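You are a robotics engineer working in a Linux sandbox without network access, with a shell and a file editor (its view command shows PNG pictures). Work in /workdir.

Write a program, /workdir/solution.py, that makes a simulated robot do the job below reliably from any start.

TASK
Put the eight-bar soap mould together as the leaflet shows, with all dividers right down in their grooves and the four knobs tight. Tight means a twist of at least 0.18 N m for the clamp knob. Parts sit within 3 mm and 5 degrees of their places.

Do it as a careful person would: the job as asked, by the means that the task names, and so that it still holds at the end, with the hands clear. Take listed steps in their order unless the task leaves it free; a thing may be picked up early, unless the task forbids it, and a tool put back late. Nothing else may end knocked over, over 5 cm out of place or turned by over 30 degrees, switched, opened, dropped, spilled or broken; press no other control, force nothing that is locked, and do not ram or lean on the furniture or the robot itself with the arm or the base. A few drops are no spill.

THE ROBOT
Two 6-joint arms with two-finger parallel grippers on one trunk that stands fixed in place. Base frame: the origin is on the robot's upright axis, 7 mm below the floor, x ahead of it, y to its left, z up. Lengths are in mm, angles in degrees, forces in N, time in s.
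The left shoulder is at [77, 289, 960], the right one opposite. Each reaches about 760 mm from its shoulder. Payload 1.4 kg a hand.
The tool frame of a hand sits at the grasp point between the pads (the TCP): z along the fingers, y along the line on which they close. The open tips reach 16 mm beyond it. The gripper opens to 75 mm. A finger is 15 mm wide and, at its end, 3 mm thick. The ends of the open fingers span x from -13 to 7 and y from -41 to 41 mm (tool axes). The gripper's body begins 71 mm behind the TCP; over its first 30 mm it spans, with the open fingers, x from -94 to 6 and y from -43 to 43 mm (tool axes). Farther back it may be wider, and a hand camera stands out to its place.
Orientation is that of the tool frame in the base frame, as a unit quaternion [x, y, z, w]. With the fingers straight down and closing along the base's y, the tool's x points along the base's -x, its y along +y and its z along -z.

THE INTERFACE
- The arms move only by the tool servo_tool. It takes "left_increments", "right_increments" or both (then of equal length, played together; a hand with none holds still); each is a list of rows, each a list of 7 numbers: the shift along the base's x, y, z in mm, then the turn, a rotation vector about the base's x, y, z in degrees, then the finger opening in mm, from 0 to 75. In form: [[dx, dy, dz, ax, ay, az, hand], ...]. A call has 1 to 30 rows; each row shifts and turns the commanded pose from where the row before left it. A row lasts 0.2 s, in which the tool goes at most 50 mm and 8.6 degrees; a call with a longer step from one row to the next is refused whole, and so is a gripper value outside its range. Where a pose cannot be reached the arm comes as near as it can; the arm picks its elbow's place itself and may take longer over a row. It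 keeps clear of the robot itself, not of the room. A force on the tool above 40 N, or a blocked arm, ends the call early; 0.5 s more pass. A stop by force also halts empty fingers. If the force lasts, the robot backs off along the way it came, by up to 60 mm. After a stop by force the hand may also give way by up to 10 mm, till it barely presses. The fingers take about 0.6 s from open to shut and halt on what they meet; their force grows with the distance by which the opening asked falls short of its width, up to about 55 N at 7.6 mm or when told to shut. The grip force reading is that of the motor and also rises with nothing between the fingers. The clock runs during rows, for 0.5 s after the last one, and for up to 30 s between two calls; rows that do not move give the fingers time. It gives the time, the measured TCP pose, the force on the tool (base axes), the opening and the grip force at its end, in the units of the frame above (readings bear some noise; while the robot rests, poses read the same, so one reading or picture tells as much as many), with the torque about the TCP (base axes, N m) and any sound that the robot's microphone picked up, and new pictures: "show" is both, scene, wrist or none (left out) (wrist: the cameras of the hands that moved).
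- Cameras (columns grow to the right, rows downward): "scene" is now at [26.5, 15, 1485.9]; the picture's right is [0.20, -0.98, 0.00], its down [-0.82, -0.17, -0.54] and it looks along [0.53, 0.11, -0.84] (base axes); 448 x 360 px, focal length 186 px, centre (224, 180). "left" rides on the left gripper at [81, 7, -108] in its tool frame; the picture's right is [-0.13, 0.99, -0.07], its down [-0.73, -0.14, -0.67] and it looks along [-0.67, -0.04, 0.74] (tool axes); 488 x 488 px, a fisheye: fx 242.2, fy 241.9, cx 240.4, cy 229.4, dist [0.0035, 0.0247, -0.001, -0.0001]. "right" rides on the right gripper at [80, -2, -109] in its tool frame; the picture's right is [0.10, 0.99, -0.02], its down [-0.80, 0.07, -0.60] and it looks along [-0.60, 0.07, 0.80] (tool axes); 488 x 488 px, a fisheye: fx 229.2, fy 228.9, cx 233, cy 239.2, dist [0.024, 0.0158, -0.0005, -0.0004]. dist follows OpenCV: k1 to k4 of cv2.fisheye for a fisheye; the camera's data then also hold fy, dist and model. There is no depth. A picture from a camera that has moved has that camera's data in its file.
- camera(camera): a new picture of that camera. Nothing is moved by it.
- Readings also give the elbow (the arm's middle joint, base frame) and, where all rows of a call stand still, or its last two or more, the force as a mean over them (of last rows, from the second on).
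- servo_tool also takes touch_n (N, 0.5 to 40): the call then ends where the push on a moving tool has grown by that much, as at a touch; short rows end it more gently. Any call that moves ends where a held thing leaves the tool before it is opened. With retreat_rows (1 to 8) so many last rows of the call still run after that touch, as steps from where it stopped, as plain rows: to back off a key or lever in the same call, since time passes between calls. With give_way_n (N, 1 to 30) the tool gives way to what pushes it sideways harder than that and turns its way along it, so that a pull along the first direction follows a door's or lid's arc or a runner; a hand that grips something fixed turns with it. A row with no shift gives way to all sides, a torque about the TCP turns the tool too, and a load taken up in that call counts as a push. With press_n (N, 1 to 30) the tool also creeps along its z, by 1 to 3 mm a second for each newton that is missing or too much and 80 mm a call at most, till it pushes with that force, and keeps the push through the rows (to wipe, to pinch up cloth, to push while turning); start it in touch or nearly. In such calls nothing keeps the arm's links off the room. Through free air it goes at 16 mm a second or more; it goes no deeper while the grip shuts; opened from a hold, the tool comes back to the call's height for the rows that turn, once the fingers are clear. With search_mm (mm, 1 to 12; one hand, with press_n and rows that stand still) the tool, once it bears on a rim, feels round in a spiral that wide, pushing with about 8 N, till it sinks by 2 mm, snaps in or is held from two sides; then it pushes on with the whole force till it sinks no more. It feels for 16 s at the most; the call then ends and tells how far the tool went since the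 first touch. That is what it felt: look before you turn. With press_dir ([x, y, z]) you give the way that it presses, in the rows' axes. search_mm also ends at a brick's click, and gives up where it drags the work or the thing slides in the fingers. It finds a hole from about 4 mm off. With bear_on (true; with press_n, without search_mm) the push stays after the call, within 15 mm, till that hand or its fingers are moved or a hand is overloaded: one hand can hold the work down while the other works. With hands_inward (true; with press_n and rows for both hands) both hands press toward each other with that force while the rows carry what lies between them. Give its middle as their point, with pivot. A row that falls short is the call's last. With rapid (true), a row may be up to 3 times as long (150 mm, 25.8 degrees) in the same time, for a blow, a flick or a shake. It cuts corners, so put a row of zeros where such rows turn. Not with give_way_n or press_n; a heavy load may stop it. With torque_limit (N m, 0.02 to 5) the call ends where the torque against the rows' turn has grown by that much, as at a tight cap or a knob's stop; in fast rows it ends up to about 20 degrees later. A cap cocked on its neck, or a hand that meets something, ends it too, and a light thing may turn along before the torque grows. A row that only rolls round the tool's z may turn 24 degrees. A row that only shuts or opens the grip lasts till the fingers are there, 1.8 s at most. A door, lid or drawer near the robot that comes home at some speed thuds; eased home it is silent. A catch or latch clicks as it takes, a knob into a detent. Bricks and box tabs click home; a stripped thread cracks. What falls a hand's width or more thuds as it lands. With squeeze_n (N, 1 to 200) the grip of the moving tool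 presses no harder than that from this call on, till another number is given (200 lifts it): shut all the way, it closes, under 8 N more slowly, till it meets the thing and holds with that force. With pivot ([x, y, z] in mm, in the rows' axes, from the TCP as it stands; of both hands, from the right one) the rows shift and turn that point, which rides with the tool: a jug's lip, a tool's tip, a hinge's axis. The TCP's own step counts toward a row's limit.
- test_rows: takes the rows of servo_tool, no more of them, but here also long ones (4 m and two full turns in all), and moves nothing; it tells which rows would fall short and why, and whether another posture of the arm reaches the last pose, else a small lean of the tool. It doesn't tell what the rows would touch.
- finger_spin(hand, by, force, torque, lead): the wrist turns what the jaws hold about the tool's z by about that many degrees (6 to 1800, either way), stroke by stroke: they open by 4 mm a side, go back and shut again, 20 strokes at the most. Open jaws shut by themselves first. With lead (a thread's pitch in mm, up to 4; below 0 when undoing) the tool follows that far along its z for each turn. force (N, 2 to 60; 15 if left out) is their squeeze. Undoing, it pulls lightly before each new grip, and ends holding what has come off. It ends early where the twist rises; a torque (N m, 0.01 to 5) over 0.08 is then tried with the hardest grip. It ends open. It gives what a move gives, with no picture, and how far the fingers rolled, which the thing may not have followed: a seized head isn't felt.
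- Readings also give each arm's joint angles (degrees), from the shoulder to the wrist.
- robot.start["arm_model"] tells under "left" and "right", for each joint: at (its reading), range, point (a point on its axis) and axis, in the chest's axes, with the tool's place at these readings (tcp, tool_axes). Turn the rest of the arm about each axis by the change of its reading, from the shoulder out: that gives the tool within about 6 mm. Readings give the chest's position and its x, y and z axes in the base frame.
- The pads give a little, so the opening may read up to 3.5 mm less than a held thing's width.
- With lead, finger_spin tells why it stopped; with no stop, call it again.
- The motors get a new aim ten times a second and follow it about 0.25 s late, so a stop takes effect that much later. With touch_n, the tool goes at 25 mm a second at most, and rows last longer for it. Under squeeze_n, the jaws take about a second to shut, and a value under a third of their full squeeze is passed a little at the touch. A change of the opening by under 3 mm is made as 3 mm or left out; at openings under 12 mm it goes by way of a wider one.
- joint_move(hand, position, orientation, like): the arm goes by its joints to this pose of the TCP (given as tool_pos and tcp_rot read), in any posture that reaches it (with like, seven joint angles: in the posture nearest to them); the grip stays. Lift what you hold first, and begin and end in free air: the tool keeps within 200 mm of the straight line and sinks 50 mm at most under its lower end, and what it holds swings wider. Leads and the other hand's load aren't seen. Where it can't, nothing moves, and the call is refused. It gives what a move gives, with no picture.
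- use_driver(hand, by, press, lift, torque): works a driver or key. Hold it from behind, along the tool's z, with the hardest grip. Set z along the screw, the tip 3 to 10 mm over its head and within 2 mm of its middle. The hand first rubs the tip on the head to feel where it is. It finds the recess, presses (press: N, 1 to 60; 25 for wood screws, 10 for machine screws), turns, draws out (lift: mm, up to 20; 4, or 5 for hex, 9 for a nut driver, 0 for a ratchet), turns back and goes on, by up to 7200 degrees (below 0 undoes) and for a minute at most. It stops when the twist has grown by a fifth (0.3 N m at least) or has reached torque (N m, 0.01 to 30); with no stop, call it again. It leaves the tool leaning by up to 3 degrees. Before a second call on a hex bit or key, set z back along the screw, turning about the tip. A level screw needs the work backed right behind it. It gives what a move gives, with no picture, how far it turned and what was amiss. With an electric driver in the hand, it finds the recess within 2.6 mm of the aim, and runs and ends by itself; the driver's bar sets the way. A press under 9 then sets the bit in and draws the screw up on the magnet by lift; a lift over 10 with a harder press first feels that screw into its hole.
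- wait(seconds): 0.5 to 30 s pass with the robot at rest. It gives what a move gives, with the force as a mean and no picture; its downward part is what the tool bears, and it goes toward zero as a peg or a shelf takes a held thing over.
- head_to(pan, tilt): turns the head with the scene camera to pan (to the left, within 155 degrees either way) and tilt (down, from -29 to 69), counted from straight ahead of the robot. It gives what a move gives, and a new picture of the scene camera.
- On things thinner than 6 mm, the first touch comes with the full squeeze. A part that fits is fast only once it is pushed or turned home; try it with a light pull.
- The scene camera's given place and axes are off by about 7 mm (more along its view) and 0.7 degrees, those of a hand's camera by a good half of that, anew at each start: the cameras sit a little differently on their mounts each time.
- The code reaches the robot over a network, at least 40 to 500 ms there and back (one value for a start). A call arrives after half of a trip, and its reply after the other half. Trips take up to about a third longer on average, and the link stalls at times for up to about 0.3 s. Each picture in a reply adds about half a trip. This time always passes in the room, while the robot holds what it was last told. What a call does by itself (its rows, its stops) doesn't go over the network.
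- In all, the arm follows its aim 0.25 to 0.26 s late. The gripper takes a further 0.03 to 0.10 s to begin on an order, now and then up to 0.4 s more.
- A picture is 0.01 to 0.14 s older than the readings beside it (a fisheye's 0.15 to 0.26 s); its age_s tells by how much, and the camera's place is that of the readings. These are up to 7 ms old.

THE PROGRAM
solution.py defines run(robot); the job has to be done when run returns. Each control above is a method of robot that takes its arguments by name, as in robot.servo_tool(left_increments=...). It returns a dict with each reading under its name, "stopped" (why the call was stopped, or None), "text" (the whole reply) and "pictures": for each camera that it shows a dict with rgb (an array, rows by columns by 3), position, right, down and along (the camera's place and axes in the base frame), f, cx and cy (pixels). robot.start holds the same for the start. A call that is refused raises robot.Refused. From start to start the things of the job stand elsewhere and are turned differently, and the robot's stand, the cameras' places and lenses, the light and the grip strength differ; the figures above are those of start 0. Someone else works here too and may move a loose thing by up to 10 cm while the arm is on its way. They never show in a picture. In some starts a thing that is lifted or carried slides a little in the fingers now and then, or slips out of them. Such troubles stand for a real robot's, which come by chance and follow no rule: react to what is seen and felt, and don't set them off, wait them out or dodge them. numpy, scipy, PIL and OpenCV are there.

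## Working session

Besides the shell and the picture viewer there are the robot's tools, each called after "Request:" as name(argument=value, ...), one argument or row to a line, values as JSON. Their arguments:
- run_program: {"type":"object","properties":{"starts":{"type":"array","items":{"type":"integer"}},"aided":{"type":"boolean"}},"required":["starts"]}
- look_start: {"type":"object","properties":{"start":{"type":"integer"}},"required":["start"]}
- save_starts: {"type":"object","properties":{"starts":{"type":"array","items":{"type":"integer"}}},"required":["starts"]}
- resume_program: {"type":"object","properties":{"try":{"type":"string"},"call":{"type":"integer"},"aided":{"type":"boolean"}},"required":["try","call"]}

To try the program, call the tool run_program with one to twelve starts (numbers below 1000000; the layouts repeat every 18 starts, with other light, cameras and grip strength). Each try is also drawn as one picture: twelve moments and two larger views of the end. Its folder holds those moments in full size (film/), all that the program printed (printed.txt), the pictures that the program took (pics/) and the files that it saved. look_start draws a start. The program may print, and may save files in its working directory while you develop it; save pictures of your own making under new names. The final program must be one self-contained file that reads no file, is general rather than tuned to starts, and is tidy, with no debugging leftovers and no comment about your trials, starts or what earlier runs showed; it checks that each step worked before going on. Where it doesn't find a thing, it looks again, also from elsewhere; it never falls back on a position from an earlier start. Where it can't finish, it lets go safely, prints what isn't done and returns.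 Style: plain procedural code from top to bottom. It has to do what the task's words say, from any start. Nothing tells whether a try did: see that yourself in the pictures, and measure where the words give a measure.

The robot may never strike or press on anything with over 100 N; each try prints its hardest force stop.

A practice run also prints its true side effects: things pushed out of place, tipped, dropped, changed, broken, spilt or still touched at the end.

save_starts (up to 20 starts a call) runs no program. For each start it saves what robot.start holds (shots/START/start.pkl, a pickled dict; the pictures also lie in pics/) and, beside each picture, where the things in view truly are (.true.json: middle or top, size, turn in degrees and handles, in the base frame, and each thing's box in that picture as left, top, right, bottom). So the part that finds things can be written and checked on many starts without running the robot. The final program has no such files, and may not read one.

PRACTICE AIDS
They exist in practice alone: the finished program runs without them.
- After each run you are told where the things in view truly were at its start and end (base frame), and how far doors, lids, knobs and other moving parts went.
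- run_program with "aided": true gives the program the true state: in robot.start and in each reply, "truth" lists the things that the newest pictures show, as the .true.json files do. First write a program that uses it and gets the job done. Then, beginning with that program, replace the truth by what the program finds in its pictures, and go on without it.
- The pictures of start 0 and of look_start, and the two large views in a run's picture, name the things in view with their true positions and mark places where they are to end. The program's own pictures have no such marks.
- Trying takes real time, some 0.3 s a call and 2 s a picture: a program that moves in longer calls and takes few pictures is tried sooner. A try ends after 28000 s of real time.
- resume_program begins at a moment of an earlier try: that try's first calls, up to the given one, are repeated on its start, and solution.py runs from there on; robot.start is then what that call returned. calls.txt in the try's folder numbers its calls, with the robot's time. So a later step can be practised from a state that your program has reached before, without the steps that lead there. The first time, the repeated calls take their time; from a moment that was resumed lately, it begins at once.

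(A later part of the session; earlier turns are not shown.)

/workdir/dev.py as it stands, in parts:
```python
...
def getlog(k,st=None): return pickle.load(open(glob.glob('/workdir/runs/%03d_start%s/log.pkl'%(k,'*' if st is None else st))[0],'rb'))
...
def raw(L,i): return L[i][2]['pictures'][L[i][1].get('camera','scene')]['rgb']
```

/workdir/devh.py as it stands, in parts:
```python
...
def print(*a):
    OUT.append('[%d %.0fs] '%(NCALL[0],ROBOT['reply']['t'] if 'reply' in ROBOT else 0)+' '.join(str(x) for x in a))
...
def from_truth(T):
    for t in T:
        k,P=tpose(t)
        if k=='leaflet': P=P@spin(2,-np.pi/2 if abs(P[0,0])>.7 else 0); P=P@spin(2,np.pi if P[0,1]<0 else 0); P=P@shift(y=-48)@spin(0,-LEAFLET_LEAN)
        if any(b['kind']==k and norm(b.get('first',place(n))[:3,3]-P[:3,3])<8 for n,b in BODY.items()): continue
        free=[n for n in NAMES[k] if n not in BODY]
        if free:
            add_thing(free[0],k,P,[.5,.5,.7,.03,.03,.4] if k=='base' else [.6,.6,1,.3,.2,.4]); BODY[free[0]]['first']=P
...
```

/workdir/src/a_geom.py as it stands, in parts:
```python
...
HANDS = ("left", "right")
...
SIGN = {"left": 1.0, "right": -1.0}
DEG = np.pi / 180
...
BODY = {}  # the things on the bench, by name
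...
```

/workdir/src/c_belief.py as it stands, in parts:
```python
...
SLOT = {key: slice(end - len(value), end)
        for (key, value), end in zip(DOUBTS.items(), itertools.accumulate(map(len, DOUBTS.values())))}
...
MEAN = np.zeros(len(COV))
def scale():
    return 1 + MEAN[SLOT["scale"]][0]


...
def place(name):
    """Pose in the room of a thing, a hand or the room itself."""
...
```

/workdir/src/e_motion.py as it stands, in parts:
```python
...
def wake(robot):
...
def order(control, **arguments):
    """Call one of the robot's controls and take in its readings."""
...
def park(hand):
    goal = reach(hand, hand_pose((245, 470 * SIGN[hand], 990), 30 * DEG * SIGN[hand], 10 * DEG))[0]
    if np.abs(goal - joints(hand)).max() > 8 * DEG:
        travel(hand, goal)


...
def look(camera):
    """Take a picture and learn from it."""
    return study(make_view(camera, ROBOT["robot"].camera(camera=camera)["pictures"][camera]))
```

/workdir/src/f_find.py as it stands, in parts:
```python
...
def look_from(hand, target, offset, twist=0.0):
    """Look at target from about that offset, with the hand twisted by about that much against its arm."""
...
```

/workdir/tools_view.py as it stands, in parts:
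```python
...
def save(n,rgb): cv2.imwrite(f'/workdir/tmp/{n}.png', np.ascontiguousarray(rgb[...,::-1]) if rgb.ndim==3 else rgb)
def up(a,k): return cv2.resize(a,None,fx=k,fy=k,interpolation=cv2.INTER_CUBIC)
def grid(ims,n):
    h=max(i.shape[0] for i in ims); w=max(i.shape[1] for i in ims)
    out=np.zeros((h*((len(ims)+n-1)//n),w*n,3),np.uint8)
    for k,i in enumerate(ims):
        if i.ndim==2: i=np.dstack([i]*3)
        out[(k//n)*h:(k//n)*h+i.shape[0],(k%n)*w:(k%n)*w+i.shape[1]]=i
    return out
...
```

```bash
cd /workdir && cat build.py dev.py devh.py devtruth.py x1.py x3.py t_plan.py
```

```text
import glob,sys
s='\n\n'.join(open(f).read().strip('\n')+'\n' for f in sorted(glob.glob('/workdir/src/*.py')))
if sys.argv[1:]!=['final']:
    s+='\n\n'+open('/workdir/devtruth.py').read()+open('/workdir/devh.py').read()+''.join(open(f).read() for f in sys.argv[1:])
open('/workdir/solution.py','w').write(s); compile(s,'solution.py','exec'); print(len(s.split('\n')),'lines')
# loads the source modules into one namespace for offline work
import os
os.environ.setdefault('OPENBLAS_NUM_THREADS','1')
import glob,pickle,time,sys
for _f in sorted(glob.glob('/workdir/src/*.py')): exec(compile(open(_f).read(),_f,'exec'))
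from tools_view import load,truth,save,up,grid,plot
np.set_printoptions(precision=2,suppress=True,linewidth=200)
exec(open('/workdir/devtruth.py').read())
def draw(view,k=1.6,things=None,crop=330):
    im=up(view['picture']['rgb'],k).copy(); things=things or layout()
    fr=up(view['free'].astype(np.uint8),k); im[cv2.morphologyEx(fr,cv2.MORPH_GRADIENT,np.ones((2,2)))>0]=(0,0,255)
    for n,(kind,T) in things.items():
        e=in_room(seen_edges(view,kind,T,[t for m,t in things.items() if m!=n]),T)
        if not len(e): continue
        for u,ok in zip(edge_pixels(view,e)[0],backed(view,e)): cv2.circle(im,(int(((u[0]+.5)*k-.5)*8),int(((u[1]+.5)*k-.5)*8)),7,(0,255,0) if ok else (255,0,0),-1,cv2.LINE_AA,3)
    return im if view['camera']=='scene' else im[:int(crop*k)][::-1,::-1]
COV0=COV.copy()
def reset():
    COV[:]=COV0; MEAN[:]=0; BODY.clear()
import zlib
def getlog(k,st=None): return pickle.load(open(glob.glob('/workdir/runs/%03d_start%s/log.pkl'%(k,'*' if st is None else st))[0],'rb'))
def restore(b):
    s=pickle.loads(zlib.decompress(b)); MEAN[:]=s['MEAN']; COV[:]=s['COV']; BODY.clear(); BODY.update(s['BODY']); ROBOT.update(s['ROBOT'])
    for h in HANDS: ARM[h].clear(); ARM[h].update(s['ARM'][h])
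def moves(L):
    class R: start=L[0][2]
    wake(R); C={h:forward(h,ARM[h]['read']) for h in HANDS}; Q={h:ARM[h]['read'] for h in HANDS}; out=[]
    for i,e in enumerate(L):
        n,k,r=e[:3]
        if n!='servo_tool': continue
        for h in HANDS:
            if h+'_increments' in k:
                c=[C[h]]
                for row in k[h+'_increments']: c.append(nudge(c[-1],np.array(row[:6])*[1,1,1,DEG,DEG,DEG]))
                C[h]=c[-1]; q=read_joints(h,r); p,a=joint_lines(h,arm_frames(h,q)); tcp=forward(h,q)[:3,3]
                tau=np.cross(a,tcp-p)@r[h+'_force']/1000+a@r[h+'_wrist_torque']
                out.append(dict(i=i,h=h,c=inverse(h,np.array(c))[0]/DEG,q0=Q[h]/DEG,q1=q/DEG,tau=tau,r=r))
            Q[h]=read_joints(h,r)
    return out
def scat(sets,lim,w=330,title='',ylim=None):
    im=np.full((w,w,3),255,np.uint8); ylim=ylim or lim; f=lambda x,y:(int(w/2+x/lim*w/2),int(w/2-y/ylim*w/2))
    for g in np.arange(-10,10.1,.5): cv2.line(im,f(g,-ylim),f(g,ylim),(225,)*3 if g else (0,0,0)); cv2.line(im,f(-lim,g),f(lim,g),(225,)*3 if g else (0,0,0))
    for (X,Y),c in zip(sets,[(255,0,0),(0,150,0),(0,0,255),(200,0,200)]):
        for x,y in zip(X,Y): cv2.circle(im,f(np.clip(x,-lim*.98,lim*.98),y),2,c,-1)
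    cv2.putText(im,title,(5,14),0,.5,(0,0,0)); cv2.rectangle(im,(0,0),(w-1,w-1),(0,0,0)); return im
def relook(L,i,learn=True):
    n,k,r,sn=L[i]; restore(sn); c=k.get('camera','scene'); v=make_view(c,r['pictures'][c])
    return study(v) if learn else v
def raw(L,i): return L[i][2]['pictures'][L[i][1].get('camera','scene')]['rgb']
# development harness, appended to the program by build.py
import pickle, time, sys, copy, traceback, zlib
np.set_printoptions(precision=1, suppress=True, linewidth=200)
LOG=[]; OUT=[]; TRUE=[]
_print=print
def print(*a):
    OUT.append('[%d %.0fs] '%(NCALL[0],ROBOT['reply']['t'] if 'reply' in ROBOT else 0)+' '.join(str(x) for x in a))
NCALL=[0]
def snapshot():
    return zlib.compress(pickle.dumps(dict(MEAN=MEAN,COV=COV,BODY=BODY,ARM=ARM,ROBOT={k:v for k,v in ROBOT.items() if k not in('robot','reply','views')})),1)
def restore(b):
    s=pickle.loads(zlib.decompress(b)); MEAN[:]=s['MEAN']; COV[:]=s['COV']; BODY.clear(); BODY.update(s['BODY']); ROBOT.update(s['ROBOT'])
    for h in HANDS: ARM[h].clear(); ARM[h].update(s['ARM'][h])
class Spy:
    def __init__(s,r): s.r=r; s.start=r.start; s.Refused=r.Refused; LOG.append(('start',{},r.start,None))
    def __getattr__(s,n):
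        def f(**k):
            sn=snapshot() if n in('camera','head_to') else None
            r=getattr(s.r,n)(**k); NCALL[0]+=1
            if r.get('stopped') or 'out of reach' in r['text'] or 'sound' in r['text'] or 'would meet' in r['text'] or n=='finger_spin': print('!!',n,r.get('stopped'),[l for l in r['text'].split('\n') if not l.startswith(('left','right','chest','head','t:'))])
            LOG.append((n,k,r,sn))
            if n=='camera' and 'truth' in r: TRUE[:]=r['truth']
            return r
        return f
def traced(f):
    def g(*a,**k):
        print(f.__name__,*[x for x in a if isinstance(x,str)]); return f(*a,**k)
    return g
for _n in ('take','rest','seat_part','let_go','hand_over','screw_on','drag_base','press_home','search_for','survey'):
    if _n in globals(): globals()[_n]=traced(globals()[_n])
_study=study
def study(view,*a,**k):
    r=_study(view,*a,**k); h=view['camera']; n=load_of(h) if h in HANDS else None
    print('  look',h[0],' '.join('%s%s:%.2f/%d'%(m[:2],m[-1],*b) for m,b in view['backing'].items() if b[1]>60 or m==n),('held %s w%.1f'%(gap(np.eye(4),inv(place(n))@tool(h)@spin(1,np.pi)@spin(2,0 if (inv(place(n))@tool(h))[1,1]>0 else np.pi))/[1,1,1,DEG,DEG,DEG],ARM[h]['width']) if n else ''))
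    return r
def from_truth(T):
    for t in T:
        k,P=tpose(t)
        if k=='leaflet': P=P@spin(2,-np.pi/2 if abs(P[0,0])>.7 else 0); P=P@spin(2,np.pi if P[0,1]<0 else 0); P=P@shift(y=-48)@spin(0,-LEAFLET_LEAN)
        if any(b['kind']==k and norm(b.get('first',place(n))[:3,3]-P[:3,3])<8 for n,b in BODY.items()): continue
        free=[n for n in NAMES[k] if n not in BODY]
        if free:
            add_thing(free[0],k,P,[.5,.5,.7,.03,.03,.4] if k=='base' else [.6,.6,1,.3,.2,.4]); BODY[free[0]]['first']=P
_run=globals().get('run')
def run(robot):
    t0=time.time()
    try: (globals().get('devrun') or _run)(Spy(robot))
    except BaseException: print(traceback.format_exc())
    finally:
        print('real %.0f cpu %.0f'%(time.time()-t0,time.process_time()))
        open('out.txt','w').write('\n'.join(OUT)+'\n'); pickle.dump(LOG,open('log.pkl','wb')); _print('\n'.join(OUT[-2:])[-300:])
TKIND={'mould base':'base','grooved side':'side','end board':'end board','long divider':'long divider','cross divider':'cross divider','clamp bar':'bar','clamp knob':'knob','long parts board':'long tray','short parts board':'short tray','soap mould leaflet':'leaflet'}
def tpose(t):
    k=TKIND[t['name']]; z=t['centre'][2]
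    if k=='base': z=t['foot_top_z'][0]+9*t['size'][0]/303
    if 'tray' in k: z=t['foot_top_z'][0]+4
    return k,pose([*t['centre'][:2],z],(0,0,(t['yaw']-(90 if k in('end board','bar','long tray','short tray') else 0))*DEG))
def devsurvey(robot):
    wake(robot); from_truth(robot.start['truth'])
    b=place('base')[:3,3]
    for h in HANDS: park(h)
    look('scene'); from_truth(TRUE)
    for h in HANDS[::-1]:
        s=SIGN[h]
        for off,tw in(((-80,60*s,290),0),((-130,130*s,230),50*s),((-30,0,250),-50*s)):
            look_from(h,b,np.array(off),tw*DEG); from_truth(TRUE)
        c=np.mean([place(n)[:3,3] for n in BODY if BODY[n]['kind'] in (('side','bar','long divider') if h=='left' else ('end board','cross divider','knob'))],0); c[2]=b[2]+20
        for off,tw in(((-70,-70*s,290),0),((-70,70*s,290),0),((30,0,270),80*s)):
            look_from(h,c,np.array(off),tw*DEG); from_truth(TRUE)
        park(h)
    print('scale',scale(),list(BODY))
def devplace(name,seat):
    for k in range(8):
        s=next_step(name,seat); print(name,s['do'],s['hand'],'%.1f'%s['cost'])
        if not np.isfinite(s['cost']) or s['do']=='pass': return
        if s['do']=='take': take(name,s['hand'],s['grip'])
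        if s['do']=='rest': rest(s['hand'],name,s['spot'])
        if s['do']=='seat': return seat_part(s['hand'],name,s['spot'])
def devrun(robot):
    devsurvey(robot)
    for kind in list(SEATS)[:5]:
        for n,seat in zip(NAMES[kind],SEATS[kind]): devplace(n,seat)
NK=[0]
def screw_on(hand,name,over,height):
    entry=14*scale(); NK[0]+=1
    feel_down(hand,name,over(entry),3,-8,2.0,1.2); height('on'); loosen(name,[1,.3,1,1,5,1],tool(hand)); look(hand); height('seen')
    grip=inv(place(name))@tool(hand)
    if NK[0]==1:
        for k in range(6):
            r=order('finger_spin',hand=hand,by=360,force=12,torque=.25,lead=1.5); ARM[hand].update(command=ARM[hand]['read'],sent=forward(hand,ARM[hand]['read']),opening=ARM[hand]['width'])
            if k==0: attach(name,'base'); set_place(name,over(entry-3))
            loosen(name,[1,1,3,2,2,0]); look(hand); height('spun'); print('   tcp',gap(over(0),tool(hand))[:3],ARM[hand]['width'],[t['centre'][2] for t in TRUE if 'knob' in t['name'] and t['centre'][2]>bench()+50])
            if 'tight' in r['text'] or 'rose' in r['text']: break
    else:
        A=np.arange(-180,181,5)*DEG
        for k in range(14):
            h=place(name)[2,3]-over(0)[2,3]
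            P=lambda a,dz=0:over(h+dz)@spin(2,a)@grip
            ok=reach(hand,P(A))[1]>4*DEG; lab=ndimage.label(ok)[0]; rng=A[lab==lab[36]]; hi=min(rng[-1],90*DEG); lo=max(rng[0],-90*DEG)
            if k:
                follow(hand,postures(hand,P(a0+(hi-a0)*eased((hi-a0)/DEG/8)))); ease_to(hand,P(hi)); set_fingers(hand,0,squeeze_n=10); set_fingers(hand,0)
            else: hi=0
            w=ARM[hand]['width']
            follow(hand,postures(hand,P(hi+(lo-hi)*eased((hi-lo)/DEG/8),-3)),torque_limit=.2)
            D=inv(over(h))@tool(hand)@inv(grip); a0=heading(D); r=ROBOT['reply']
            print('   stroke',int(hi/DEG),int(lo/DEG),'got %.1f'%(a0/DEG),D[:3,3],w,ARM[hand]['width'],r[hand+'_wrist_torque'],r[hand+'_force'])
            if k==0: attach(name,'base')
            set_fingers(hand,42); set_place(name,over(h)); loosen(name,[1,1,2,2,2,0]); look(hand); height('spun'); print('   ',[t['centre'][2] for t in TRUE if 'knob' in t['name'] and t['centre'][2]>bench()+50])
            if r['stopped'] or a0-lo>5*DEG: break
    set_fingers(hand,50,squeeze_n=200); lift(hand,50)
def devrun(robot):
    MEAN[SLOT['scale']]=robot.start['truth'][0]['size'][0]/303-1
    devsurvey(robot)
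    for kind in ('side','bar'):
        for n,seat in zip(NAMES[kind],SEATS[kind]): devplace(n,seat)
    S=sorted(SEATS['knob'],key=lambda s:norm(seat_pose(s)[:2,3]-ARM['right']['root'][:2]))
    for n,seat in zip(['knob 2','knob 3'],S): devplace(n,seat)
    for h in HANDS: park(h)
from dev import *
class R: pass
for st in map(int,sys.argv[1:]):
    reset(); R.start=load(st); wake(R); T=truth(st); used=set()
    MEAN[SLOT['scale']]=T[0]['size'][0]/303-1
    for t in T:
        k,P=tpose(t); n=[n for n in NAMES[k] if n not in used][0]; used.add(n)
        if k!='leaflet': add_thing(n,k,P,[0]*6)
    if place('base')[0,3]>420: set_place('base',shift(-40)@place('base'))
    o=[];t0=time.time()
    for kind,seats in SEATS.items():
        for n,seat in zip(NAMES[kind],seats):
            if n not in BODY: continue
            s=next_step(n,seat); g=s['grip']
            o.append('%s%s%.0f(%.0f,%.0f)'%(s['hand'][0].upper(),s['then']['do'][0],s['cost'],g[0,3],np.arccos(-g[2,2])/DEG))
            set_place(n,seat_pose(seat))
        o.append('|')
    print(st,' '.join(o),'%.0fs'%(time.time()-t0))
```

```bash
cd /workdir && cat tools_view.py && cat > tmp/v1.py <<'E'
from dev import *
L=getlog(12,2)
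idx=[i for i,e in enumerate(L) if e[0]=='camera'][:13]
print(idx)
ims=[raw(L,i) for i in idx]
save('tmp/a.png',grid([im[:360][::-1,::-1] for im in ims[1:]],3))
save('tmp/b.png',up(ims[0],3))
E
PYTHONPATH=. python tmp/v1.py
```

```text
import cv2, numpy as np, pickle, json, sys
def load(s): return pickle.load(open(f'/workdir/shots/{s}/start.pkl','rb'))
def save(n,rgb): cv2.imwrite(f'/workdir/tmp/{n}.png', np.ascontiguousarray(rgb[...,::-1]) if rgb.ndim==3 else rgb)
def up(a,k): return cv2.resize(a,None,fx=k,fy=k,interpolation=cv2.INTER_CUBIC)
def grid(ims,n):
    h=max(i.shape[0] for i in ims); w=max(i.shape[1] for i in ims)
    out=np.zeros((h*((len(ims)+n-1)//n),w*n,3),np.uint8)
    for k,i in enumerate(ims):
        if i.ndim==2: i=np.dstack([i]*3)
        out[(k//n)*h:(k//n)*h+i.shape[0],(k%n)*w:(k%n)*w+i.shape[1]]=i
    return out
def truth(s):
    out=[]
    for c in ('scene','left','right'):
        for t in json.load(open(f'/workdir/shots/{s}/pics/000_{c}.true.json'))['things']:
            if not any(o['name']==t['name'] and o['centre']==t['centre'] for o in out): out.append(t)
    return out
import glob
def lastrun(k=-1): return sorted(glob.glob('/workdir/runs/*'))[k]
def log(k=-1): return pickle.load(open((lastrun(k) if k<0 else glob.glob(f'/workdir/runs/{k:03d}_*')[0])+'/log.pkl','rb'))
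def pics(L): return [(c,p) for n,k,r in L if n!='start' for c,p in (r.get('pictures') or {}).items()]
def plot(ys,w=800,h=200,x=None,title='',lim=None):
    im=np.full((h,w,3),255,np.uint8); lo=min(np.min(y) for y in ys); hi=max(np.max(y) for y in ys)
    if lim: lo,hi=lim
    Y=lambda y:h-8-(np.asarray(y)-lo)/(hi-lo+1e-9)*(h-16)
    if lo<0<hi: cv2.line(im,(0,int(Y(0))),(w,int(Y(0))),(200,200,200))
    for y,c in zip(ys,[(255,0,0),(0,150,0),(0,0,255),(0,0,0),(200,0,200),(0,180,180)]):
        X=np.linspace(5,w-5,len(y)) if x is None else 5+(x-np.min(x))/(np.ptp(x)+1e-9)*(w-10)
        P=np.c_[X,Y(y)].astype(np.int32); cv2.polylines(im,[P],False,c,1,cv2.LINE_AA)
        for p in P: cv2.circle(im,tuple(map(int,p)),1,c,-1)
    cv2.putText(im,f'{title} {lo:.2f}..{hi:.2f}',(5,12),0,.45,(0,0,0)); cv2.rectangle(im,(0,0),(w-1,h-1),(0,0,0))
    return imTraceback (most recent call last):
  File "/workdir/tmp/v1.py", line 1, in <module>
    from dev import *
  File "/workdir/dev.py", line 5, in <module>
    for _f in sorted(glob.glob('/workdir/src/*.py')): exec(compile(open(_f).read(),_f,'exec'))
                                                      ~~~~^^^^^^^^^^^^^^^^^^^^^^^^^^^^^^^^^^^^
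  File "/workdir/src/a_geom.py", line 7, in <module>
    import cv2
ModuleNotFoundError: No module named 'cv2'
```

```bash
cd /workdir && python - <<'E'
from dev import *
L=getlog(12,2)
idx=[i for i,e in enumerate(L) if e[0]=='camera'][:13]
print(idx,[L[i][2].get('t') for i in idx])
ims=[raw(L,i) for i in idx]
save('a',grid([im[:360][::-1,::-1] for im in ims[1:]],3))
save('b',up(ims[0],3))
E
```

```text
[3, 5, 7, 9, 11, 13, 15, 18, 20, 22, 24, 26, 28] [None, None, None, None, None, None, None, None, None, None, None, None, None]
```

View /workdir/tmp/a.png

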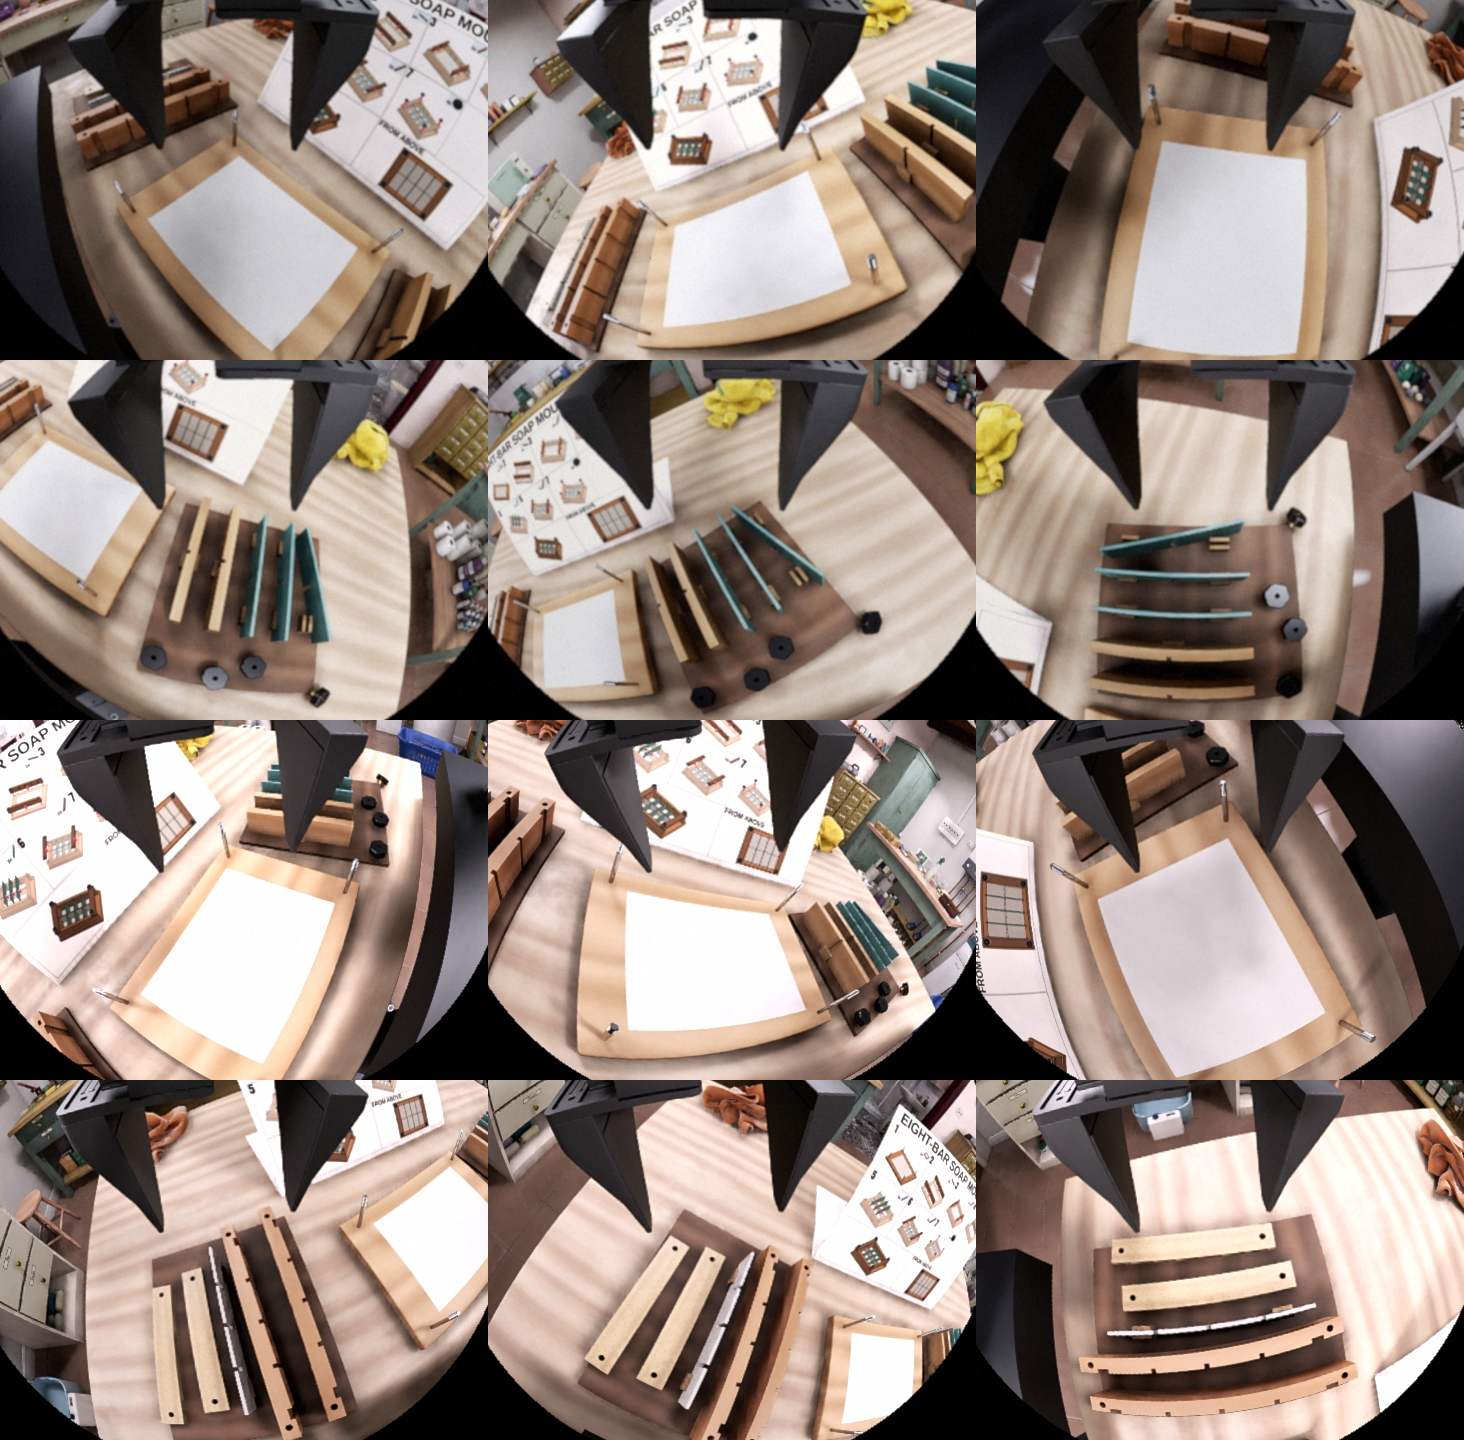

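View /workdir/tmp/b.png

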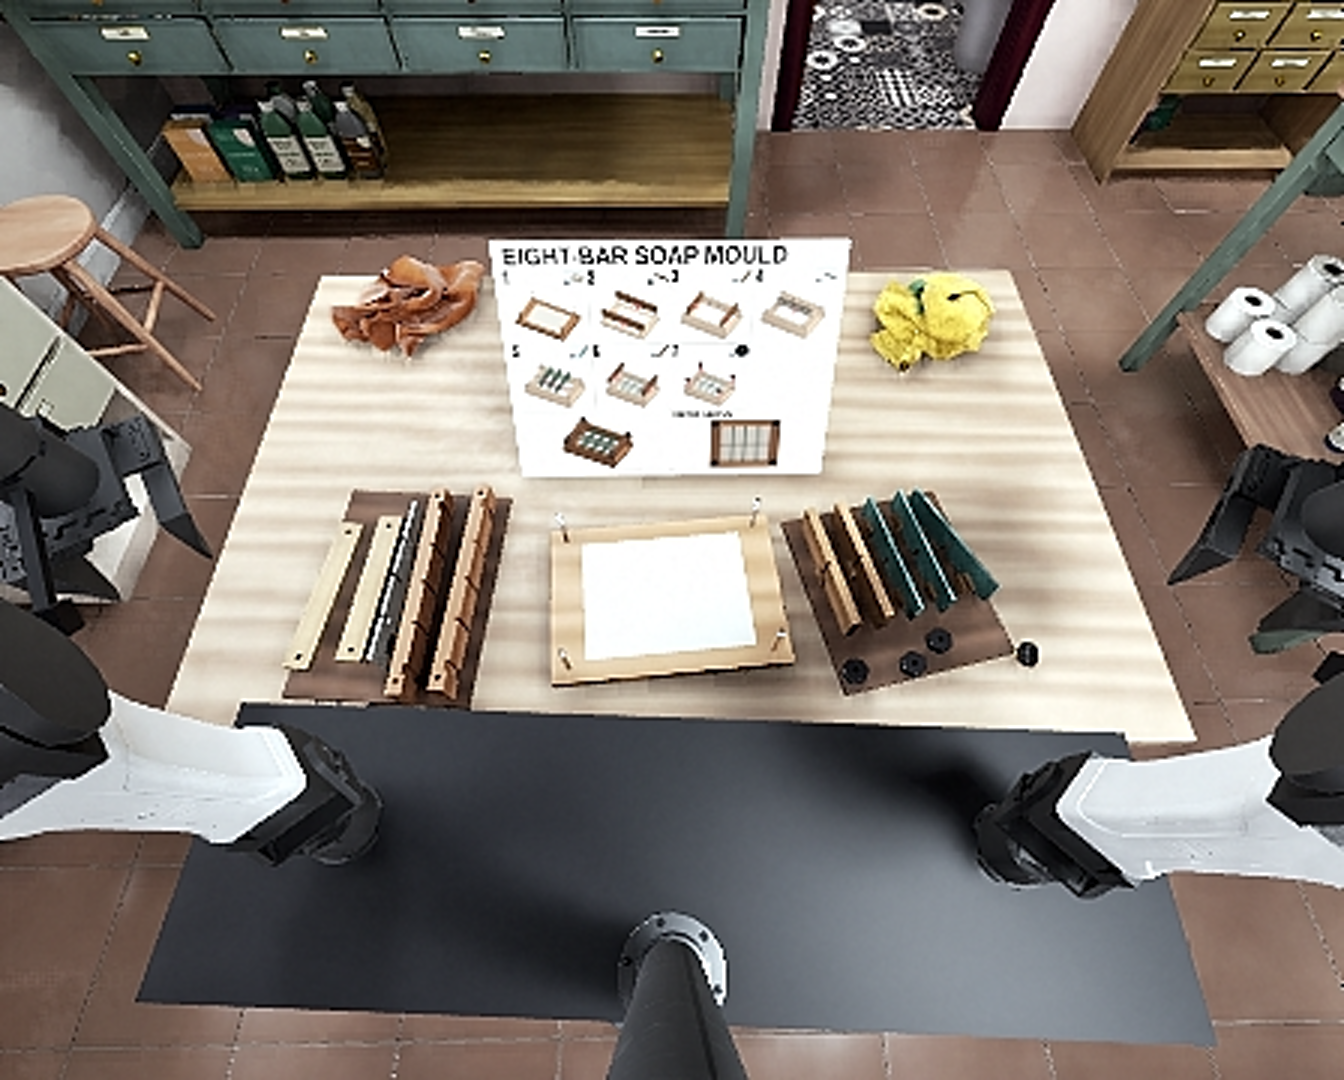

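```bash
cd /workdir && cat > x4.py <<'E'
def devrun(robot):
    wake(robot); from_truth(robot.start['truth'])
    MEAN[SLOT['scale']]=robot.start['truth'][0]['size'][0]/303-1
    b=place('base')[:3,3]
    for h in HANDS: park(h)
    look('scene'); from_truth(TRUE)
    order('head_to',pan=0,tilt=58)
    for h in HANDS[::-1]:
        s=SIGN[h]
        for off,tw in(((-80,60*s,290),0),((-130,130*s,230),50*s),((-30,0,250),-50*s)):
            look_from(h,b,np.array(off),tw*DEG); from_truth(TRUE)
        c=place('long tray' if h=='left' else 'short tray')[:3,3].copy(); c[2]=b[2]+20
        for off,tw in(((-70,-70*s,290),0),((-70,70*s,290),0),((30,0,270),80*s),((-60,0,240),-70*s),((40,60*s,230),0)):
            look_from(h,c,np.array(off),tw*DEG); from_truth(TRUE)
        park(h)
    print('scale',scale(),len(BODY))
E
python build.py x4.py
```

```text
1451 lines
```

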